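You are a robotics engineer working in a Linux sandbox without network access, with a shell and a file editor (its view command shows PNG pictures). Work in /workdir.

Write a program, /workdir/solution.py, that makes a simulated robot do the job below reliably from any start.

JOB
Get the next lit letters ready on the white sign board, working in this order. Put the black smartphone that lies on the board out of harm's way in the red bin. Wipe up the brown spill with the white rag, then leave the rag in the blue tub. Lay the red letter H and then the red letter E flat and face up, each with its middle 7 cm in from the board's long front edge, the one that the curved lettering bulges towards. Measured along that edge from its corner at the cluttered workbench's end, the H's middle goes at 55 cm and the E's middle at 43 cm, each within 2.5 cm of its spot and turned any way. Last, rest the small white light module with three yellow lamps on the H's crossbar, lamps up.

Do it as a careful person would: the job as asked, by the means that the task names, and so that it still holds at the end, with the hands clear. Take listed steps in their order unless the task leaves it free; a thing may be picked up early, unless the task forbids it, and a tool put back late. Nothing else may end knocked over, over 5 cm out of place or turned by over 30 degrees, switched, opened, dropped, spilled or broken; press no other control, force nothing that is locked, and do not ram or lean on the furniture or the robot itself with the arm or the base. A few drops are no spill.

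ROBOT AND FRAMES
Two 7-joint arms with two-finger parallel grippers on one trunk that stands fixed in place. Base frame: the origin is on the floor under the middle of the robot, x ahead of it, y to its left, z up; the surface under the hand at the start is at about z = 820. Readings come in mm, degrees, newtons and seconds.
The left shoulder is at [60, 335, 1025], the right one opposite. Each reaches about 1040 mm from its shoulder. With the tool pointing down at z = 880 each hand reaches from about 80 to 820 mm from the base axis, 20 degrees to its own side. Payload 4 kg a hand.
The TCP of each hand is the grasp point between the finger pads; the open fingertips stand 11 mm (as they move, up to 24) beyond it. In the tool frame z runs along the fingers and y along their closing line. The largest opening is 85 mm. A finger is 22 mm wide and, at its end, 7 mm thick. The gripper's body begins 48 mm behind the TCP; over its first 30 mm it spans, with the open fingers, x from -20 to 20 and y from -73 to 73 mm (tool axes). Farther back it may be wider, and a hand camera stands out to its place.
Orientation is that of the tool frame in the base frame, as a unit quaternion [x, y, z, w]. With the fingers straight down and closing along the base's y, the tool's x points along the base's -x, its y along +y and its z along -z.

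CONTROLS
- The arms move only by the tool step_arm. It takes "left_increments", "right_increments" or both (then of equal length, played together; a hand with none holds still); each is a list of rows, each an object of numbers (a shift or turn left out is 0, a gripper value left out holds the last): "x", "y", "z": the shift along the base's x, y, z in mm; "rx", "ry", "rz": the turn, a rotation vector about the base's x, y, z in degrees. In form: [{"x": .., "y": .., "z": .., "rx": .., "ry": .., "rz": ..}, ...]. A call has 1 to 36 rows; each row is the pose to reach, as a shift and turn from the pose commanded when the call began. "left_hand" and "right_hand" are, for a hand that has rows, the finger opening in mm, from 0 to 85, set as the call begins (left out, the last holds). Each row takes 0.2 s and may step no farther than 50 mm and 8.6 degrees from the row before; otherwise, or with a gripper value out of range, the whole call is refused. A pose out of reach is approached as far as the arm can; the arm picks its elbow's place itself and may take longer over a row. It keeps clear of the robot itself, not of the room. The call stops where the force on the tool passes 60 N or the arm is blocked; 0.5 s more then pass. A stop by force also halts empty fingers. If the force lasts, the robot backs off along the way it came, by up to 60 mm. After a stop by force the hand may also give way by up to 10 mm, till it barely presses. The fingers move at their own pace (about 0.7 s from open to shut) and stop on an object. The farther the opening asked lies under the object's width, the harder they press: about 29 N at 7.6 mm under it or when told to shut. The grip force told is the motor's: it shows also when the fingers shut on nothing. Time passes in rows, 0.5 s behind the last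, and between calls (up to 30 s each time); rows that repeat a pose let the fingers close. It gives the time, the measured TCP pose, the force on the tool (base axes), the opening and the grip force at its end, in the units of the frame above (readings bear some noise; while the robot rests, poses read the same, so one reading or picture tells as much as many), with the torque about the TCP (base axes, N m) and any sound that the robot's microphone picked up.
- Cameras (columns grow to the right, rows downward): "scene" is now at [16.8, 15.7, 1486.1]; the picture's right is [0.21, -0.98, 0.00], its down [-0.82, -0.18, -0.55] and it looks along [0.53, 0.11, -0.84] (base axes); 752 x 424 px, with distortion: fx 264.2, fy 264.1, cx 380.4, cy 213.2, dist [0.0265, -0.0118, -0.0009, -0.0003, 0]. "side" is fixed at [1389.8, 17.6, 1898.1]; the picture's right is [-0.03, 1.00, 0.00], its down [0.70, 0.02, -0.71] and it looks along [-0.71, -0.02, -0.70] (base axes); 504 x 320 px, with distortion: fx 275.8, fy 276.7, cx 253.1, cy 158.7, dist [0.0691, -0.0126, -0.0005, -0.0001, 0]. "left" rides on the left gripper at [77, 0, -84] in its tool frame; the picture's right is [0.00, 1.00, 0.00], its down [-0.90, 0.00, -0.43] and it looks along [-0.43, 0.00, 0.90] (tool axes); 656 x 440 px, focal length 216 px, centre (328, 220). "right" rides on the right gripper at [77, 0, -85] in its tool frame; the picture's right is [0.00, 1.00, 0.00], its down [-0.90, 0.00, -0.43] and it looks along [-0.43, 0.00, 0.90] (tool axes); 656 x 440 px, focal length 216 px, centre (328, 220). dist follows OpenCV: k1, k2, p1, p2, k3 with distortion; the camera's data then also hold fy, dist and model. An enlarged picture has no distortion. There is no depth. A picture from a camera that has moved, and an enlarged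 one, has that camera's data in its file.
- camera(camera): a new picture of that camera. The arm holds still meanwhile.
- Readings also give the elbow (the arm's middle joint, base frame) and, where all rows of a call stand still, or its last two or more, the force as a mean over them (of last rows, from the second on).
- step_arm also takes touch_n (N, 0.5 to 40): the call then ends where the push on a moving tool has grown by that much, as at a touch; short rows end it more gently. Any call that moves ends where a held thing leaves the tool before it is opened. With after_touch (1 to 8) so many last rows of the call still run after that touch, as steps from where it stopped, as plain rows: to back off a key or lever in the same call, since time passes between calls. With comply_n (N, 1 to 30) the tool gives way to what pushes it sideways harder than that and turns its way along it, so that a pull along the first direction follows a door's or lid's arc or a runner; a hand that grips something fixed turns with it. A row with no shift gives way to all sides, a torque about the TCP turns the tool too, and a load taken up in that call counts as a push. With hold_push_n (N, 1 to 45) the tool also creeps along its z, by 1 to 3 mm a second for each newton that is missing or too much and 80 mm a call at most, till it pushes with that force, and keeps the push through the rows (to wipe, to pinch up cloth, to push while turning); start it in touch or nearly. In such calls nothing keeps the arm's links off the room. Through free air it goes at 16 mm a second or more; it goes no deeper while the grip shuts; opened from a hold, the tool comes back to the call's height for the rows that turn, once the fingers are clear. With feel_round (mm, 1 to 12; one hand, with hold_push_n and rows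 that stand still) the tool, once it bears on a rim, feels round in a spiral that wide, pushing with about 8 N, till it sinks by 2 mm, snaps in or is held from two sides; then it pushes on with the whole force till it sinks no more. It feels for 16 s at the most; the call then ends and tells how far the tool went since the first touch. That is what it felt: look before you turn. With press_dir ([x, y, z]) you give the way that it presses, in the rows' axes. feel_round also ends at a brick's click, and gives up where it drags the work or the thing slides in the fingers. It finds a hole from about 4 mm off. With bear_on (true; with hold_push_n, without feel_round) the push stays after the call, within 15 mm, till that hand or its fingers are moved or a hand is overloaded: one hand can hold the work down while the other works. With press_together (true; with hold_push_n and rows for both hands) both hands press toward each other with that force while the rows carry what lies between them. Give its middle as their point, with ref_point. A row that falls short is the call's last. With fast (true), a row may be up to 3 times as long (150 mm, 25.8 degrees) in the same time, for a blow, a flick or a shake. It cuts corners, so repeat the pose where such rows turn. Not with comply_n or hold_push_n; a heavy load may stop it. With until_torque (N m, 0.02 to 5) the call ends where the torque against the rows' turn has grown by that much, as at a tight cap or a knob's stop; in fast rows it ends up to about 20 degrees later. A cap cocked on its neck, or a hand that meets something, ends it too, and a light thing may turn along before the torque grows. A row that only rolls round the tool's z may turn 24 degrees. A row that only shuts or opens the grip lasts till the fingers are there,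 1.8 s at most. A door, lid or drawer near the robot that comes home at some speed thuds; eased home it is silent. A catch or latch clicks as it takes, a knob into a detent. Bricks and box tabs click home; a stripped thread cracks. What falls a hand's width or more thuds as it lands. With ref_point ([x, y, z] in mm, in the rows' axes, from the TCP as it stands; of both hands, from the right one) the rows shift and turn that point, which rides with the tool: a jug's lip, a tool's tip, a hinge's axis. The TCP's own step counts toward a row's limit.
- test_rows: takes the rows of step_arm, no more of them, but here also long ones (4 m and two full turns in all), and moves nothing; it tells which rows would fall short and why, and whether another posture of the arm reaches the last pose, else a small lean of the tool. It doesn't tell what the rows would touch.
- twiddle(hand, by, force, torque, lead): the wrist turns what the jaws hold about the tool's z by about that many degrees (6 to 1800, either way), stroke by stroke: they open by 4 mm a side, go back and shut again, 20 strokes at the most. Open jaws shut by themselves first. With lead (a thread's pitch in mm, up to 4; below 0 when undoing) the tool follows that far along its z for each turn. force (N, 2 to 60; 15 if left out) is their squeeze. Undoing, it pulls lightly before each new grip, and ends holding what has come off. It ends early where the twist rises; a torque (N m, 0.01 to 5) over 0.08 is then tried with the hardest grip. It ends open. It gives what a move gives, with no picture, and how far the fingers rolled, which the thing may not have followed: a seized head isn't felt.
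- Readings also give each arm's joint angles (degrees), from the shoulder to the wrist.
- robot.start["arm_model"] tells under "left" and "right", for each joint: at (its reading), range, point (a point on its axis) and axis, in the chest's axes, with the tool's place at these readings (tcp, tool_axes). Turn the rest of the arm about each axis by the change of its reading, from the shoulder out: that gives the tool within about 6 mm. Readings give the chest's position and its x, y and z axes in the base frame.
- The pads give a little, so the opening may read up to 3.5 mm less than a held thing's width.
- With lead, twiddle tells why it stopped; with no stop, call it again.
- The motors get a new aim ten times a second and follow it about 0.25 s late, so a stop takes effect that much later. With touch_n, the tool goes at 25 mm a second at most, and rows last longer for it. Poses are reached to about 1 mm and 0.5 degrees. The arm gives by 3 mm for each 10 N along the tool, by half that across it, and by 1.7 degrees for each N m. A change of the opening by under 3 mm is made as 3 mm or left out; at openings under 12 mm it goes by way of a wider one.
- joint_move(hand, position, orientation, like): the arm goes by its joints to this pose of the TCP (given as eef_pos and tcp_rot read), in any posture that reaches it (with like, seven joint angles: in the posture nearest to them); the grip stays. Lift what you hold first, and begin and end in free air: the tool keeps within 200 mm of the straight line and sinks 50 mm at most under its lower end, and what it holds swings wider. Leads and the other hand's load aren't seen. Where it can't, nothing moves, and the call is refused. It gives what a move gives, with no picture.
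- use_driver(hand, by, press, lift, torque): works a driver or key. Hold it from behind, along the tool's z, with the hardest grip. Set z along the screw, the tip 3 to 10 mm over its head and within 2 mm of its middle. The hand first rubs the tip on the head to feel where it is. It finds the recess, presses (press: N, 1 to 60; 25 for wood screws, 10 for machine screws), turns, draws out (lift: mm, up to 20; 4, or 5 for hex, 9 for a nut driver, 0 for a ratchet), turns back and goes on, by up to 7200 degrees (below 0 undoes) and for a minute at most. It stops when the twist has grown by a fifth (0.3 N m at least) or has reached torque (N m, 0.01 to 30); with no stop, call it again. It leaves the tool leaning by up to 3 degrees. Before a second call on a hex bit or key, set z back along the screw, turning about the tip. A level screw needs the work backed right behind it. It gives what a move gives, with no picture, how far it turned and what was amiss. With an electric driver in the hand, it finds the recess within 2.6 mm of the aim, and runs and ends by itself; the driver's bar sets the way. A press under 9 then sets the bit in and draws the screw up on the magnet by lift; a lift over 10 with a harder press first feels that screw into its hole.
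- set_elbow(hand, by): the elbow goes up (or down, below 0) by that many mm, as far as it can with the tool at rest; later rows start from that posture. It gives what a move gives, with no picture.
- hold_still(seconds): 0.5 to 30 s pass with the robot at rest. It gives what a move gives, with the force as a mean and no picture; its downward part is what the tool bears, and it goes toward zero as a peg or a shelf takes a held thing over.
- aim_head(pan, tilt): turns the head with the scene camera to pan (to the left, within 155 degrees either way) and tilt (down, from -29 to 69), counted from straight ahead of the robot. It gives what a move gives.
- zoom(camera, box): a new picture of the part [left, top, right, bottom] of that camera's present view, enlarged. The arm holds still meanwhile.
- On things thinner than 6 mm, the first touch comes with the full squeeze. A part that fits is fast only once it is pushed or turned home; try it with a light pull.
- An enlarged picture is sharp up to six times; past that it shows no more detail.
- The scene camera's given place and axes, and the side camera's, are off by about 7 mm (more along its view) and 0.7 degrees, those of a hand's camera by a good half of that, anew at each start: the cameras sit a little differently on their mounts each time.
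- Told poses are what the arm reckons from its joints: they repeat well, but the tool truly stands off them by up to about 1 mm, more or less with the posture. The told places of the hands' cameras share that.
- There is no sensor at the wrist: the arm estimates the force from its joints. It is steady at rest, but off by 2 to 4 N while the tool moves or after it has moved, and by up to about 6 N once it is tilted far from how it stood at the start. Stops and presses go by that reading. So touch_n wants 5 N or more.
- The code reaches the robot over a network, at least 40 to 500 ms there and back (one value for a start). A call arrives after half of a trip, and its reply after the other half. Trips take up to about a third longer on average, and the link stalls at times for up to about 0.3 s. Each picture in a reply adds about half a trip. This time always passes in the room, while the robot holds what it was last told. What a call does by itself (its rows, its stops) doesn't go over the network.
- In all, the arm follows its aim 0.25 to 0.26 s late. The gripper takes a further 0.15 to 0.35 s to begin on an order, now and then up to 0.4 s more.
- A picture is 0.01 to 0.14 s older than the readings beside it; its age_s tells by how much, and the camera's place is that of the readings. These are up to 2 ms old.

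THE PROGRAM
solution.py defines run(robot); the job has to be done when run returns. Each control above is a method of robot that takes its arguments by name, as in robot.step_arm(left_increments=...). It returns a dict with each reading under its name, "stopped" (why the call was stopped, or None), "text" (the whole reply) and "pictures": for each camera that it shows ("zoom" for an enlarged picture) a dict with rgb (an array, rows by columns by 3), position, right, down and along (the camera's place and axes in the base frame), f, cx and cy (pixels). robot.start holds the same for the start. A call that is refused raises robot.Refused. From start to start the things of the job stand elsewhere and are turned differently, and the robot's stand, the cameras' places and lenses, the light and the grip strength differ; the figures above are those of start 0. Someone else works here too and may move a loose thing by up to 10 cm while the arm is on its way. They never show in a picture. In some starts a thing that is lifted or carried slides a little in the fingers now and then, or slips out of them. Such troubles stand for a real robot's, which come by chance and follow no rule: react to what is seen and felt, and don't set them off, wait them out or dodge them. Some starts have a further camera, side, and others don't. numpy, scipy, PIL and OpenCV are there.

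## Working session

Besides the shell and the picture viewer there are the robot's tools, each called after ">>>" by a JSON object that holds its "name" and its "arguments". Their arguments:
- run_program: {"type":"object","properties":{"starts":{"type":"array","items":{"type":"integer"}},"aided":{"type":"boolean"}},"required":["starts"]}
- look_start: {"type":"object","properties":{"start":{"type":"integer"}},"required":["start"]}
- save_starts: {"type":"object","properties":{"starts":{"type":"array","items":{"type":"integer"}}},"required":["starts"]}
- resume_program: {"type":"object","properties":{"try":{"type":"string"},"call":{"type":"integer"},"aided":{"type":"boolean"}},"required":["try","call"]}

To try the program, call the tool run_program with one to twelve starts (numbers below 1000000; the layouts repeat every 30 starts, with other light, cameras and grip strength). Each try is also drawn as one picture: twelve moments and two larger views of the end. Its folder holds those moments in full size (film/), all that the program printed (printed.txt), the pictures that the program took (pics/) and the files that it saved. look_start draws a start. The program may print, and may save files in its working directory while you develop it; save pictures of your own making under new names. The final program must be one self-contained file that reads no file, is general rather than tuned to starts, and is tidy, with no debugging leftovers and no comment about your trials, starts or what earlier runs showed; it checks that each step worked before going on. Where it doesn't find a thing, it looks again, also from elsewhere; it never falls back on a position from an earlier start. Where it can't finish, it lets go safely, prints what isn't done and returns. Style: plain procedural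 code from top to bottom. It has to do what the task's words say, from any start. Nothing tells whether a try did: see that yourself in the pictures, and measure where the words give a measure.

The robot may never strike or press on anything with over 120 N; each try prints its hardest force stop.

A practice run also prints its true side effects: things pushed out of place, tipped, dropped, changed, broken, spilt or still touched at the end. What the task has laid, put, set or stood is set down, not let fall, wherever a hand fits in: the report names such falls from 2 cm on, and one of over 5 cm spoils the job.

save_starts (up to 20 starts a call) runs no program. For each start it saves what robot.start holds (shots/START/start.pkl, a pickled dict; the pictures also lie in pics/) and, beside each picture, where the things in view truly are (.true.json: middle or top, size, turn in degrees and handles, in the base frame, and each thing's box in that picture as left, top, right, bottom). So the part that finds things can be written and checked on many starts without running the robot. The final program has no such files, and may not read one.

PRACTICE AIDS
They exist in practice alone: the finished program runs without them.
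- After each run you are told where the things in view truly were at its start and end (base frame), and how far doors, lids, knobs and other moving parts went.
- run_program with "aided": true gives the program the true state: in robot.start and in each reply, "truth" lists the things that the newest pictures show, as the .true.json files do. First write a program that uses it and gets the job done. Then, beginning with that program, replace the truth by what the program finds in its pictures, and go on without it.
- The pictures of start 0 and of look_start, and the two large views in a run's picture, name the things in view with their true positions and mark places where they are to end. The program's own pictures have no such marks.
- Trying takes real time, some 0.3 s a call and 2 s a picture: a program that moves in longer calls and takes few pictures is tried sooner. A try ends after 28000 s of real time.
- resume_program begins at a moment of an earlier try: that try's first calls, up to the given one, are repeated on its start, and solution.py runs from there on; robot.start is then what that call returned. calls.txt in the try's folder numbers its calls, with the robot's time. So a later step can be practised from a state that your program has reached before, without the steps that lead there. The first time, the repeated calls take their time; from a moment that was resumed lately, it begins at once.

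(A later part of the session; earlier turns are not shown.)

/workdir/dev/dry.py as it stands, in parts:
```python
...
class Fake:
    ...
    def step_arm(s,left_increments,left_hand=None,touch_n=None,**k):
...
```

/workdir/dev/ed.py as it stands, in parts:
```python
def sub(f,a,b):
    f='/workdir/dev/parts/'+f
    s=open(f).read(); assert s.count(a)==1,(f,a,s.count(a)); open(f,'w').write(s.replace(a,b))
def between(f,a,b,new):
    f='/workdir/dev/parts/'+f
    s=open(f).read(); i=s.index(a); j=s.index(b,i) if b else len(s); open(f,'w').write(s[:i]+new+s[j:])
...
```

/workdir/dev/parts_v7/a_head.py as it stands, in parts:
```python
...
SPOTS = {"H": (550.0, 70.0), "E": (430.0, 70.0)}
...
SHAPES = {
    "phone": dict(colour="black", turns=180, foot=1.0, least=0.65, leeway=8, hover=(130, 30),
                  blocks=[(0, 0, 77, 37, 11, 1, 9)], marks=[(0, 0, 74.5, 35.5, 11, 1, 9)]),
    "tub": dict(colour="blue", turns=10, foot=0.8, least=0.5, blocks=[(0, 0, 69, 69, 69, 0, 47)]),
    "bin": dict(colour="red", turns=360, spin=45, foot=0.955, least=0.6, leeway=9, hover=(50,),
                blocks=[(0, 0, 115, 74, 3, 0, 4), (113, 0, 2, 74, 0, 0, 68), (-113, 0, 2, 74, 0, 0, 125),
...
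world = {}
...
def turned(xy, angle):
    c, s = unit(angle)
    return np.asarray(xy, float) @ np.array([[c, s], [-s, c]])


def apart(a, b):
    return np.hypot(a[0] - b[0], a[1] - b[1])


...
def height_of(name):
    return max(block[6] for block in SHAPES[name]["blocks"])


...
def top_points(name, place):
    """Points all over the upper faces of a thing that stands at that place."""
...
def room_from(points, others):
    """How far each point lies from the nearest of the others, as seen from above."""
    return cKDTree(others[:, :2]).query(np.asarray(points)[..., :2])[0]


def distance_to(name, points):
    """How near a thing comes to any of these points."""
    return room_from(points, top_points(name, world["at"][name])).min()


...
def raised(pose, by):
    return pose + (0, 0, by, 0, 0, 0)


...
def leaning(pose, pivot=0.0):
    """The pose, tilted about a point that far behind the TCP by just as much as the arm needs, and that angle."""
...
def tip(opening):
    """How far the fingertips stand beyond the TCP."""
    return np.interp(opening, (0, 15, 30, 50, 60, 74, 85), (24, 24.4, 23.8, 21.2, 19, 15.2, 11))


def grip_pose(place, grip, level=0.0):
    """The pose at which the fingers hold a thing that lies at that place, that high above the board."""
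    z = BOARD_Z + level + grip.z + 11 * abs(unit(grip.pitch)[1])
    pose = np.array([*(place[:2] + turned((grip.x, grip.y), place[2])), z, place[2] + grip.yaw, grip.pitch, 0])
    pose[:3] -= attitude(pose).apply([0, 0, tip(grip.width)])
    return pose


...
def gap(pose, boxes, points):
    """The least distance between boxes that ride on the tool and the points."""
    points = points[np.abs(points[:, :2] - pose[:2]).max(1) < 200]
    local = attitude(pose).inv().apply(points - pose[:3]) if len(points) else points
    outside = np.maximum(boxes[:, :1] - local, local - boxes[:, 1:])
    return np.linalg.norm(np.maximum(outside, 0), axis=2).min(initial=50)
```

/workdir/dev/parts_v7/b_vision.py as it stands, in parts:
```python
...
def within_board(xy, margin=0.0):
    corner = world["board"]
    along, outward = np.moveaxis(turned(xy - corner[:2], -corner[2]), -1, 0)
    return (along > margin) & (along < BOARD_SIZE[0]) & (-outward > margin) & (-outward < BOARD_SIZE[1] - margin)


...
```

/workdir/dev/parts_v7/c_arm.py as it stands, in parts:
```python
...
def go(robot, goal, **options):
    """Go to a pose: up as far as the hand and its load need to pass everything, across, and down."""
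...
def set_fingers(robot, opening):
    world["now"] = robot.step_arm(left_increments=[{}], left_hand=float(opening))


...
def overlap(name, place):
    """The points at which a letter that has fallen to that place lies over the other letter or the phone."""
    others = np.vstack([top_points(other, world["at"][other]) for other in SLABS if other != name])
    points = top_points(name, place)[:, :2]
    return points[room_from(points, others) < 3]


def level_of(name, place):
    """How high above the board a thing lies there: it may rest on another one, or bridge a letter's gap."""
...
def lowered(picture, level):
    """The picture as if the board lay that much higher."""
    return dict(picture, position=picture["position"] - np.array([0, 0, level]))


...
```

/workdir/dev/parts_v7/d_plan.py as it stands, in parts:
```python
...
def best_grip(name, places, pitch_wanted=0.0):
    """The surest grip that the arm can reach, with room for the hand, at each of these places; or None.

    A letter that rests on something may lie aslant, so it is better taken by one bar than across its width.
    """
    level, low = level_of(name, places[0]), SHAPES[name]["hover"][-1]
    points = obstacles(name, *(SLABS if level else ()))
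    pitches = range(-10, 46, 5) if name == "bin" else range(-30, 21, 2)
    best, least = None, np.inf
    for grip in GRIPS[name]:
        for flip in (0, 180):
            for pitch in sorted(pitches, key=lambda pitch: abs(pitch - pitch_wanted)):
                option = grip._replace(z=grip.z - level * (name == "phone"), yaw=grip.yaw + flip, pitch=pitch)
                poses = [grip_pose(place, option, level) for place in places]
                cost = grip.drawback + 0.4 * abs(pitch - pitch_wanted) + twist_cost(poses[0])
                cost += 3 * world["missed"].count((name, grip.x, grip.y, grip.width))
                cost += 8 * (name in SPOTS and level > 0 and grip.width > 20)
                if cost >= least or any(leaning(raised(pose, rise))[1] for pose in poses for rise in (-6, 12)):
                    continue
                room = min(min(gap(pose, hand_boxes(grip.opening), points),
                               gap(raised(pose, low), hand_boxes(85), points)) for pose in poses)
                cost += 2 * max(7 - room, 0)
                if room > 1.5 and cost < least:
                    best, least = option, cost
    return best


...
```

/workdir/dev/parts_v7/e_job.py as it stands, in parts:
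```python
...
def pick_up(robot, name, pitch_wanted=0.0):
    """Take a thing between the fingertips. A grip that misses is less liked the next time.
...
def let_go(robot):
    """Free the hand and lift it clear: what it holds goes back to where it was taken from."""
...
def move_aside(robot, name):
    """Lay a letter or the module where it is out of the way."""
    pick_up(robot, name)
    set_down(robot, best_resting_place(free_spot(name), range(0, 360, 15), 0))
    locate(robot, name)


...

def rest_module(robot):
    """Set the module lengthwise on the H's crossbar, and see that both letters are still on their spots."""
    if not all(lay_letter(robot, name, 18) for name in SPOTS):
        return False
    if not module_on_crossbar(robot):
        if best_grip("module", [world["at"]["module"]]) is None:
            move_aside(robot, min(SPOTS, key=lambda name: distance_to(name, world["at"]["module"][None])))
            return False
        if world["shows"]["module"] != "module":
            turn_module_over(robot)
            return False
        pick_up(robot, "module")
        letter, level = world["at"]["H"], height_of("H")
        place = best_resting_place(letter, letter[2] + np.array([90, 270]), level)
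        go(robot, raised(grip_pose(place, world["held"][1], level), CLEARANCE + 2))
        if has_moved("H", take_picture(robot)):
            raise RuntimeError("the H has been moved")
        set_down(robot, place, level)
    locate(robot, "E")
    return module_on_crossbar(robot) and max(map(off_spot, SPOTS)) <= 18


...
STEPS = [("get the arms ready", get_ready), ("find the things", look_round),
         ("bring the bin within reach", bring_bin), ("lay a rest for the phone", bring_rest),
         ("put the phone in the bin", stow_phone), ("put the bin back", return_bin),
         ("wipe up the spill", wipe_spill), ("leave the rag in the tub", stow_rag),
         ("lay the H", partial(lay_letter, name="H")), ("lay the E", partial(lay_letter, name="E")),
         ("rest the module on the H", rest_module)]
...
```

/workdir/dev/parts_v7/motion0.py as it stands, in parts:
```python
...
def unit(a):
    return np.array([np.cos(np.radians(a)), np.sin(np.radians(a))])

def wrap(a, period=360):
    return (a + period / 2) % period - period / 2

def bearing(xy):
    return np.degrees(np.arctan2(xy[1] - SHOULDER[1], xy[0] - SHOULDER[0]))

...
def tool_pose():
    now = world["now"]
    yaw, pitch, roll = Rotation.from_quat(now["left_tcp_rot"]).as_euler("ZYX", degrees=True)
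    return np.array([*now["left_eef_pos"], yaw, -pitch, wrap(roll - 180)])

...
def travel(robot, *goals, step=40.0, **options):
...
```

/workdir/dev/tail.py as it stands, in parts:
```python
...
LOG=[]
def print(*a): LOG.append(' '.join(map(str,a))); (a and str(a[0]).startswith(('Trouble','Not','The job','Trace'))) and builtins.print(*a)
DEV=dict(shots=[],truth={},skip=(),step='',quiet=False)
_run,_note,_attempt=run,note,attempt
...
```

View /workdir/dev/m1.png

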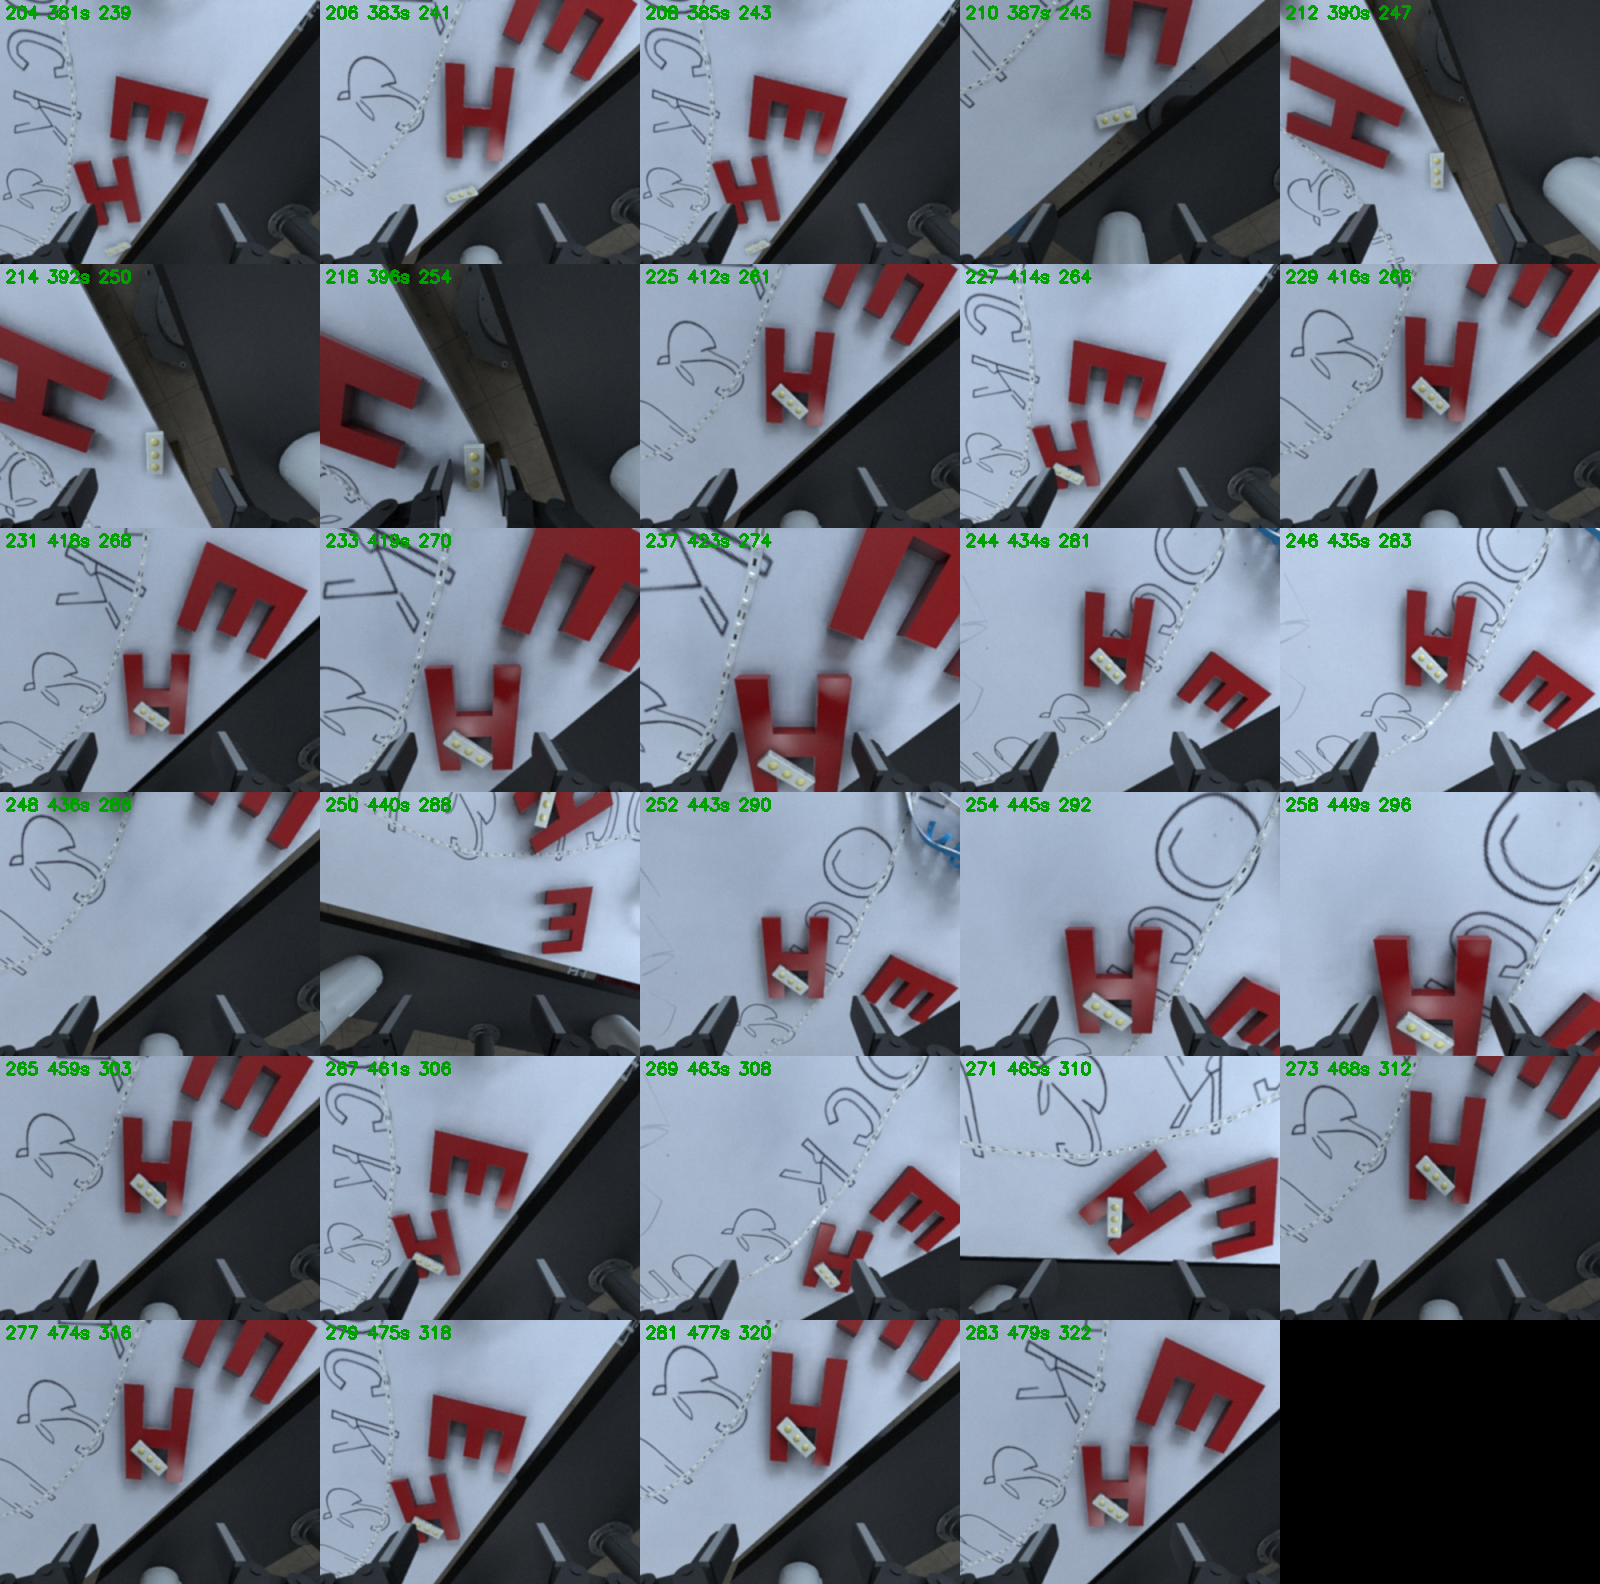

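```bash
cd /workdir/dev; cat mkresume.py; echo ------; cat build.py; for h in 3 4 5 6; do echo "------ hook$h"; cat hook$h.py; done; grep -n "#DEV" parts/* | head -20
```

```text
import sys,pickle,glob,numpy as np
# mkresume.py run shot body : a dev program that restores the world as it was at that picture
D=pickle.load(open(glob.glob('/workdir/runs/'+sys.argv[1]+'/dev.pkl')[0],'rb')); w=D['world']; at=D['shots'][int(sys.argv[2])]['at']
r=lambda a:'np.array(%s)'%np.round(a,2).tolist()
print("def run(robot):\n    world.update(now=robot.start,mount=%s,board=%s,spill=%s,clutter=%s,held=None,missed=[],felt=0.0,surveys=1,at={%s})"%(r(w['mount']),r(w['board']),r(w['spill']),r(w['clutter'][::7]),','.join('%r:%s'%(k,r(v)) for k,v in at.items())))
print("    try:\n"+'\n'.join('        '+l for l in sys.argv[3].split('\n'))+"\n    except Exception: print(traceback.format_exc())\n    finish()")
------
import sys,glob
src=''.join(open(f).read() for f in sorted(glob.glob('/workdir/dev/parts/[a-e]_*.py')))
if len(sys.argv)>1 and sys.argv[1]=='dev':
    src+='\n'+open('/workdir/dev/tail.py').read()+'\n'+'\n'.join(sys.argv[2:])+'\n'
else:
    src=''.join(l for l in src.splitlines(True) if '#DEV' not in l)
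open('/workdir/solution.py','w').write(src)
print(len(src.splitlines()),'lines')
------ hook3
DEV['skip']=('wipe','rag','lay the','rest the'); DEV['look']=False
GRIPS['phone']=[Grip(-28,0,0,0,74,85)]
_take=take_phone
def take_phone(robot):
    if not DEV.get('zoomed'):
        DEV['zoomed']=1; at=world['at']['phone']
        go(robot,raised(grip_pose(at,best_grip('phone',[at])._replace(x=0)),110),left_hand=85.)
        p=take_picture(robot); px=project(p,np.array([[*at[:2],825.]]))[0]
        z=robot.zoom(camera='left',box=[int(px[0]-130),int(px[1]-100),int(px[0]+130),int(px[1]+75)])['pictures']['zoom']
        g=turned(grid_over((-90,-55),(90,55),0.2),at[2])+at[:2]
        cv2.imwrite('ortho.png',cv2.remap(z['rgb'],project(z,np.dstack([g,np.full(g.shape[:2],825.)])).astype(np.float32),None,cv2.INTER_LINEAR)[::-1,:,::-1])
    _take(robot)
_r2=run
def run(robot): DEV['zoomed']=0; _r2(robot)
------ hook4
# turn the module face down with the rolling move itself, then let the program recover
DEV['skip']=('wipe','rag','bin','phone'); DEV['look']=False
def flip_first(robot):
    if DEV['done']: return True
    DEV['done'].append(1); locate(robot,'module'); world['slipped'].add('module'); turn_module_over(robot); locate(robot,'module')
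    builtins.print('after the first roll it shows:',world['shows']['module']); return True
STEPS.insert(len(STEPS)-1,('flip',flip_first))
_r2=run
def run(robot): DEV['done']=[]; _r2(robot)
------ hook5
# drop each letter once onto the other one
DEV['skip']=('wipe','rag','bin','phone'); DEV['look']=False
_set_down=set_down
def set_down(robot,place,level=0.0):
    name,grip=world['held']
    if name in SPOTS and name not in DEV['done'] and apart(place,board_point(*SPOTS[name]))<5:
        DEV['done'].append(name); rng=DEV['rng']; other=world['at']['E' if name=='H' else 'H']
        for _ in range(100):
            off=rng.uniform(5,70); xy=other[:2]+off*unit(rng.uniform(0,360))
            if within_board(xy,55): break
        at=np.array([*xy,bearing(xy)+rng.uniform(-60,60)-grip.yaw]); builtins.print('drop',name,'off',round(off),'turn',round(wrap(at[2]-other[2])))
        go(robot,raised(leaning(grip_pose(at,grip,0),-tip(grip.width))[0],27))
        robot.step_arm(left_increments=[{}],left_hand=float(min(85,grip.width+12))); world['now']=robot.step_arm(left_increments=[dict(z=20)]); set_fingers(robot,0); travel(robot,raised(tool_pose(),3))
    _set_down(robot,place,level)
_r2=run
def run(robot): DEV['done']=[]; DEV['rng']=np.random.default_rng(int(robot.start['pictures']['left']['rgb'].sum())); _r2(robot)
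------ hook6
# drop the E on the phone, the rag on the E and the H on the module, once each
def drop_on(robot,other,lo,hi,height):
    name,grip=world['held']; DEV['done'].append(name); rng=DEV['rng']; other=world['at'][other]
    off=rng.uniform(lo,hi); xy=other[:2]+off*unit(bearing(other)+180+rng.uniform(-90,90))
    at=np.array([*xy,bearing(xy)+rng.uniform(-40,40)-grip.yaw]); builtins.print('drop',name,'off',round(off))
    go(robot,raised(leaning(grip_pose(at,grip,0),-tip(grip.width))[0],height))
    robot.step_arm(left_increments=[{}],left_hand=float(min(85,grip.width+(50 if name=='rag' else 12)))); world['now']=robot.step_arm(left_increments=[dict(z=20),dict(z=40)]); set_fingers(robot,0); travel(robot,raised(tool_pose(),3))
_set_down,_wipe=set_down,wipe
def set_down(robot,place,level=0.0):
    name=world['held'][0]
    if name=='E' and name not in DEV['done']: drop_on(robot,'phone',15,60,27)
    if name=='H' and name not in DEV['done'] and apart(place,board_point(*SPOTS[name]))<5: drop_on(robot,'module',0,35,22)
    _set_down(robot,place,level)
def wipe(robot,*a):
    if 'rag' not in DEV['done']: drop_on(robot,'E',10,55,60)
    _wipe(robot,*a)
_r2=run
def run(robot): DEV['done']=[]; DEV['rng']=np.random.default_rng(int(robot.start['pictures']['left']['rgb'].sum())); _r2(robot)
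parts/b_vision.py:131:        world["dbg"] = (views, matches, result)  #DEV
parts/b_vision.py:319:    world["merits"] = []  #DEV
parts/b_vision.py:325:        world["merits"] = sorted(world["merits"] + [round(float(merit), 2)])[::-1]  #DEV
parts/c_arm.py:29:            print("  false stop")  #DEV
parts/c_arm.py:212:    print("  moved?", look, np.round(place - known, 1), round(before, 2), round(after, 2))  #DEV
parts/c_arm.py:254:    print("calibrated", calibrated, np.round(world["mount"], 1), world["board"])  #DEV
parts/e_job.py:40:    print(name, tuple(grip), "level", round(felt, 1))  #DEV
parts/e_job.py:62:    print("  opening", world["now"]["left_opening"])  #DEV
parts/e_job.py:80:    print(name, "set down", round(tool_pose()[2] - pose[2], 1), np.round(pose))  #DEV
parts/e_job.py:134:    print("bin", grip, np.round(start), np.round(goal))  #DEV
parts/e_job.py:141:    print("  opening", world["now"]["left_opening"])  #DEV
parts/e_job.py:159:    print("  floor covered", round((valid - red).mean(), 2))  #DEV
parts/e_job.py:170:        print("  narrowed", world["now"]["left_opening"])  #DEV
parts/e_job.py:223:    print("in bin", np.round(tool_pose() - way[-1], 1), np.round(way[-1]))  #DEV
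parts/e_job.py:283:        print("  left", [4 * int((tint > t).sum()) for t in (0.01, 0.02, 0.03, 0.06)], round(float(limit), 3), len(world["stain"]) * 4, world["now"]["clock"])  #DEV
parts/e_job.py:295:    print("  tub covered", round((light > 0.4).mean(), 2))  #DEV
parts/e_job.py:309:    print("in tub", np.round(tool_pose() - pose, 1))  #DEV
parts/e_job.py:346:        print("  opening", world["now"]["left_opening"])  #DEV
```

```bash
cd /workdir/dev; cat > t9.py <<'E'
import sys; sys.dont_write_bytecode=True
sys.path.insert(0,'/workdir')
import numpy as np, solution as S
S.world.update(at={"H":np.array([430,35,-45.]),"E":np.array([296,-35,20.]),"module":np.array([419,56,5.])},fallen=None,slipped={"module"},missed=[],clutter=np.zeros((0,3)))
print(S.level_of("module",S.world["at"]["module"]), S.best_grip("module",[S.world["at"]["module"]]))
p=S.world["at"]["module"]
along = p[:2] + np.outer((0, -0.8, 0.8), 22 * S.unit(p[2]))
print(S.room_from(along,S.top_points("H",S.world["at"]["H"])))
E
python3 t9.py
```

```text
0 None
[8.18695472 8.73417407 2.55157194]
```

```bash
cd /workdir/dev; cat tail.py; cat ed.py; grep -n "def level_of" -A16 parts/c_arm.py
```

```text
# ---- development tail
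import pickle, time, traceback
TN={'phone':('black smartphone',90,180),'tub':('blue plastic tub',0,1),'bin':('parts bin',-90,360),'H':('red letter h',90,180),'E':('red letter e',90,360),'module':('light module',0,180),'rag':('white rag',0,1)}
import builtins
LOG=[]
def print(*a): LOG.append(' '.join(map(str,a))); (a and str(a[0]).startswith(('Trouble','Not','The job','Trace'))) and builtins.print(*a)
DEV=dict(shots=[],truth={},skip=(),step='',quiet=False)
_run,_note,_attempt=run,note,attempt
def take_picture(robot):
    r=robot.camera(camera="left"); picture=r["pictures"]["left"]
    for t in r.get("truth") or []: DEV['truth'][t['name']]=t
    DEV['shots'].append(dict(picture,pose=tool_pose(),opening=world["now"]["left_opening"],boxes=present_boxes(),truth=r.get("truth"),tag=DEV['step'],held=world['held'] and world['held'][0],mount=world['mount'].copy(),at=dict(world['at'])))
    return prepare(picture, unhidden(picture, tool_pose(), present_boxes()[:-2]))
def note(name,pictures,*a,**k):
    old=world['at'].get(name); ok=_note(name,pictures,*a,**k); e=''
    if ok and TN[name][0] in DEV['truth']:
        t=DEV['truth'][TN[name][0]]; pl=world['at'][name]; d=pl[:2]-t['centre'][:2]
        e='err %.1f %.1f %.1f'%(d[0],d[1],wrap(pl[2]-t.get('yaw',0)-TN[name][1],TN[name][2]))
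    print('  #%d'%(len(DEV['shots'])-1),world['shows'].get(name,name),np.round(world['at'][name]).astype(int) if ok else 'UNSEEN','moved %.0f'%apart(old,world['at'][name]) if ok and old is not None else '',[m for m in world['merits'] if not isinstance(m,list)],e)
    return ok
def attempt(robot,step):
    words=[w for w,s in STEPS if s is step]; words=words[0] if words else getattr(step,'__name__','?')
    if any(k in words for k in DEV['skip']): return True
    DEV['step']=words; print('==',words,'t=%.0f'%world['now']['clock'])
    return _attempt(robot,step)
def run(robot):
    DEV['shots'].clear(); DEV['truth'].clear(); DEV['step']='survey'
    try:
        _run(robot)
        if DEV.get('look',True) and world.get('spill') is not None:
            DEV['step']='last'; go(robot,view_of(world['spill'].mean(0),330)); take_picture(robot)
    except Exception: print(traceback.format_exc())
    finish()
def finish():
    pickle.dump(dict(shots=DEV['shots'],world={k:v for k,v in world.items() if k in('at','mount','board','spill','clutter')}),open('dev.pkl','wb'))
    print('end t=%.0f'%world['now']['clock']); open('log.txt','w').write('\n'.join(LOG)+'\n'); LOG.clear()
def sub(f,a,b):
    f='/workdir/dev/parts/'+f
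    s=open(f).read(); assert s.count(a)==1,(f,a,s.count(a)); open(f,'w').write(s.replace(a,b))
def between(f,a,b,new):
    f='/workdir/dev/parts/'+f
    s=open(f).read(); i=s.index(a); j=s.index(b,i) if b else len(s); open(f,'w').write(s[:i]+new+s[j:])
A,V,C,P,E='a_head.py','b_vision.py','c_arm.py','d_plan.py','e_job.py'
166:def level_of(name, place):
167-    """How high above the board a thing lies there: it may rest on another one, or bridge a letter's gap."""
168-    if name == world["fallen"] and len(overlap(name, place)):
169-        support = cv2.convexHull(overlap(name, place).astype(np.float32))
170-        return height_of("H") if cv2.pointPolygonTest(support, place[:2].tolist(), True) > -15 else 0
171-    if name == "rag" and name in world["slipped"]:
172-        return height_of("H") * any(distance_to(other, place[None]) < 42 for other in (*SPOTS, "module"))
173-    letters = [top_points(letter, world["at"][letter]) for letter in SPOTS if letter in world["at"]]
174-    if name not in ("phone", "module") or not letters:
175-        return 0
176-    half_length, half_width = SHAPES[name]["blocks"][0][2:4]
177-    along = place[:2] + np.outer((0, -0.8, 0.8), half_length * unit(place[2]))
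178-    middle, *ends = room_from(along, np.vstack(letters))
179-    return height_of("H") if middle < 0.7 * half_width or max(ends) < 6 else 0
180-
181-
182-def lowered(picture, level):
```

```bash
cd /workdir/dev; cat > fix14.py <<'E'
from ed import *
between(C,'def level_of(name, place):','def lowered(','''def off_letters(points):
    """How far each point lies outside the nearest letter, as seen from above."""
    gaps = [np.full(len(points), np.inf)]
    for letter in SPOTS.keys() & world["at"].keys():
        local = turned(points - world["at"][letter][:2], -world["at"][letter][2])
        for block in SHAPES[letter]["blocks"]:
            gaps.append(np.linalg.norm(np.maximum(np.abs(local - block[:2]) - block[2:4], 0), axis=1))
    return np.min(gaps, axis=0)


def level_of(name, place):
    """How high above the board a thing lies there: it may rest or lean on another one, or bridge a letter's gap."""
    resting = False
    if name == world["fallen"] and len(overlap(name, place)):
        support = cv2.convexHull(overlap(name, place).astype(np.float32))
        resting = cv2.pointPolygonTest(support, place[:2].tolist(), True) > -15
    elif name == "rag" and name in world["slipped"]:
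        resting = any(distance_to(other, place[None]) < 42 for other in (*SPOTS, "module"))
    elif name == "phone":
        middle, *ends = off_letters(place[:2] + np.outer((0, -62, 62), unit(place[2])))
        resting = middle < 26 or max(ends) < 5
    elif name == "module":
        gaps = off_letters(place[:2] + np.outer((-18, -13, 0, 13, 18), unit(place[2])))
        resting = gaps[1:4].min() < 3.5 or gaps[[0, 4]].max() < 8
    return height_of("H") if resting else 0


''')
sub(P,'''    A letter that rests on something may lie aslant, so it is better taken by one bar than across its width.
''','''    What rests on something may lie aslant: a letter is then better taken by one bar than across its width,
    and the module where the letter bears it.
''')
sub(P,'''                cost += 8 * (name in SPOTS and level > 0 and grip.width > 20)
''','''                cost += 8 * (name in SPOTS and level > 0 and grip.width > 20)
                cost += 2 * off_letters(poses[0][None, :2])[0] if name == "module" and level else 0
''')
sub(E,'''        if best_grip("module", [world["at"]["module"]]) is None:
            move_aside(robot, min(SPOTS, key=lambda name: distance_to(name, world["at"]["module"][None])))
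            return False
''','''        if module_hemmed_in():
            world["missed"].clear()
            move_aside(robot, min(SPOTS, key=lambda name: distance_to(name, world["at"]["module"][None])))
            return False
''')
sub(E,'''def rest_module(robot):''','''def module_hemmed_in():
    """Whether a letter keeps the fingers from the module: there is no room for them, or they keep missing it."""
    place, misses = world["at"]["module"], sum(miss[0] == "module" for miss in world["missed"])
    return best_grip("module", [place]) is None or (misses > 1 and off_letters(place[None, :2])[0] < 25)


def rest_module(robot):''')
E
python3 fix14.py
cat > hook8.py <<'E'
# drop the module again and again on and round the H
DEV['skip']=('wipe','rag','bin','phone'); DEV['look']=False
_set_down=set_down
def set_down(robot,place,level=0.0):
    name,grip=world['held']
    if name=='module' and level and DEV['armed']:
        DEV['armed']=False; rng=DEV['rng']; H=world['at']['H']
        for _ in range(100):
            loc=rng.uniform(-1,1,2)*(58,44); xy=H[:2]+turned(loc,H[2])
            if within_board(xy,25): break
        at=np.array([*xy,bearing(xy)+rng.uniform(-90,90)-grip.yaw])
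        DEV['drop']='drop %s %d'%(np.round(loc).astype(int),wrap(at[2]-H[2],180))
        go(robot,raised(leaning(grip_pose(at,grip,0),-tip(grip.width))[0],rng.uniform(22,30)))
        robot.step_arm(left_increments=[{}],left_hand=float(min(85,grip.width+12))); world['now']=robot.step_arm(left_increments=[dict(z=20)]); set_fingers(robot,0); travel(robot,raised(tool_pose(),3))
    _set_down(robot,place,level)
def print(*a): LOG.append(' '.join(map(str,a))); (a and str(a[0]).startswith('Trouble') and DEV['tr'].append(str(a[0])[13:34])); (a and str(a[0]).startswith(('Not','The job','Trace'))) and builtins.print(*a)
def again(robot):
    for i in range(12):
        DEV['armed']=True; DEV['tr']=[]; DEV['drop']=''; t=world['now']['clock']; n=len(DEV['shots']); print('=== drop',i)
        try:
            pick_up(robot,'module'); set_down(robot,world['at']['H'],10)
        except RuntimeError as e: DEV['tr'].append(str(e)[4:25]); let_go(robot)
        ok=_attempt(robot,rest_module)
        m,h=DEV['truth'].get('light module'),DEV['truth'].get('red letter h')
        builtins.print(i,'#%d'%n,DEV['drop'],'ok' if ok else 'FAILED','%.0fs'%(world['now']['clock']-t),'off %.0f z %.0f'%(apart(m['centre'],h['centre']),m['centre'][2]),DEV['tr'][1:])
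        if not ok: break
    return True
STEPS.append(('again',again))
_r2=run
def run(robot): DEV['armed']=False; DEV['tr']=[]; DEV['rng']=np.random.default_rng(int(robot.start['pictures']['left']['rgb'].sum())); _r2(robot)
E
python3 build.py; python3 t9.py; python3 build.py dev "$(cat hook8.py)"
```

```text
1466 lines
10 Grip(x=13, y=0, z=0, yaw=0, width=15, opening=26, drawback=8.25, pitch=0)
[8.18695472 8.73417407 2.55157194]
1552 lines
```

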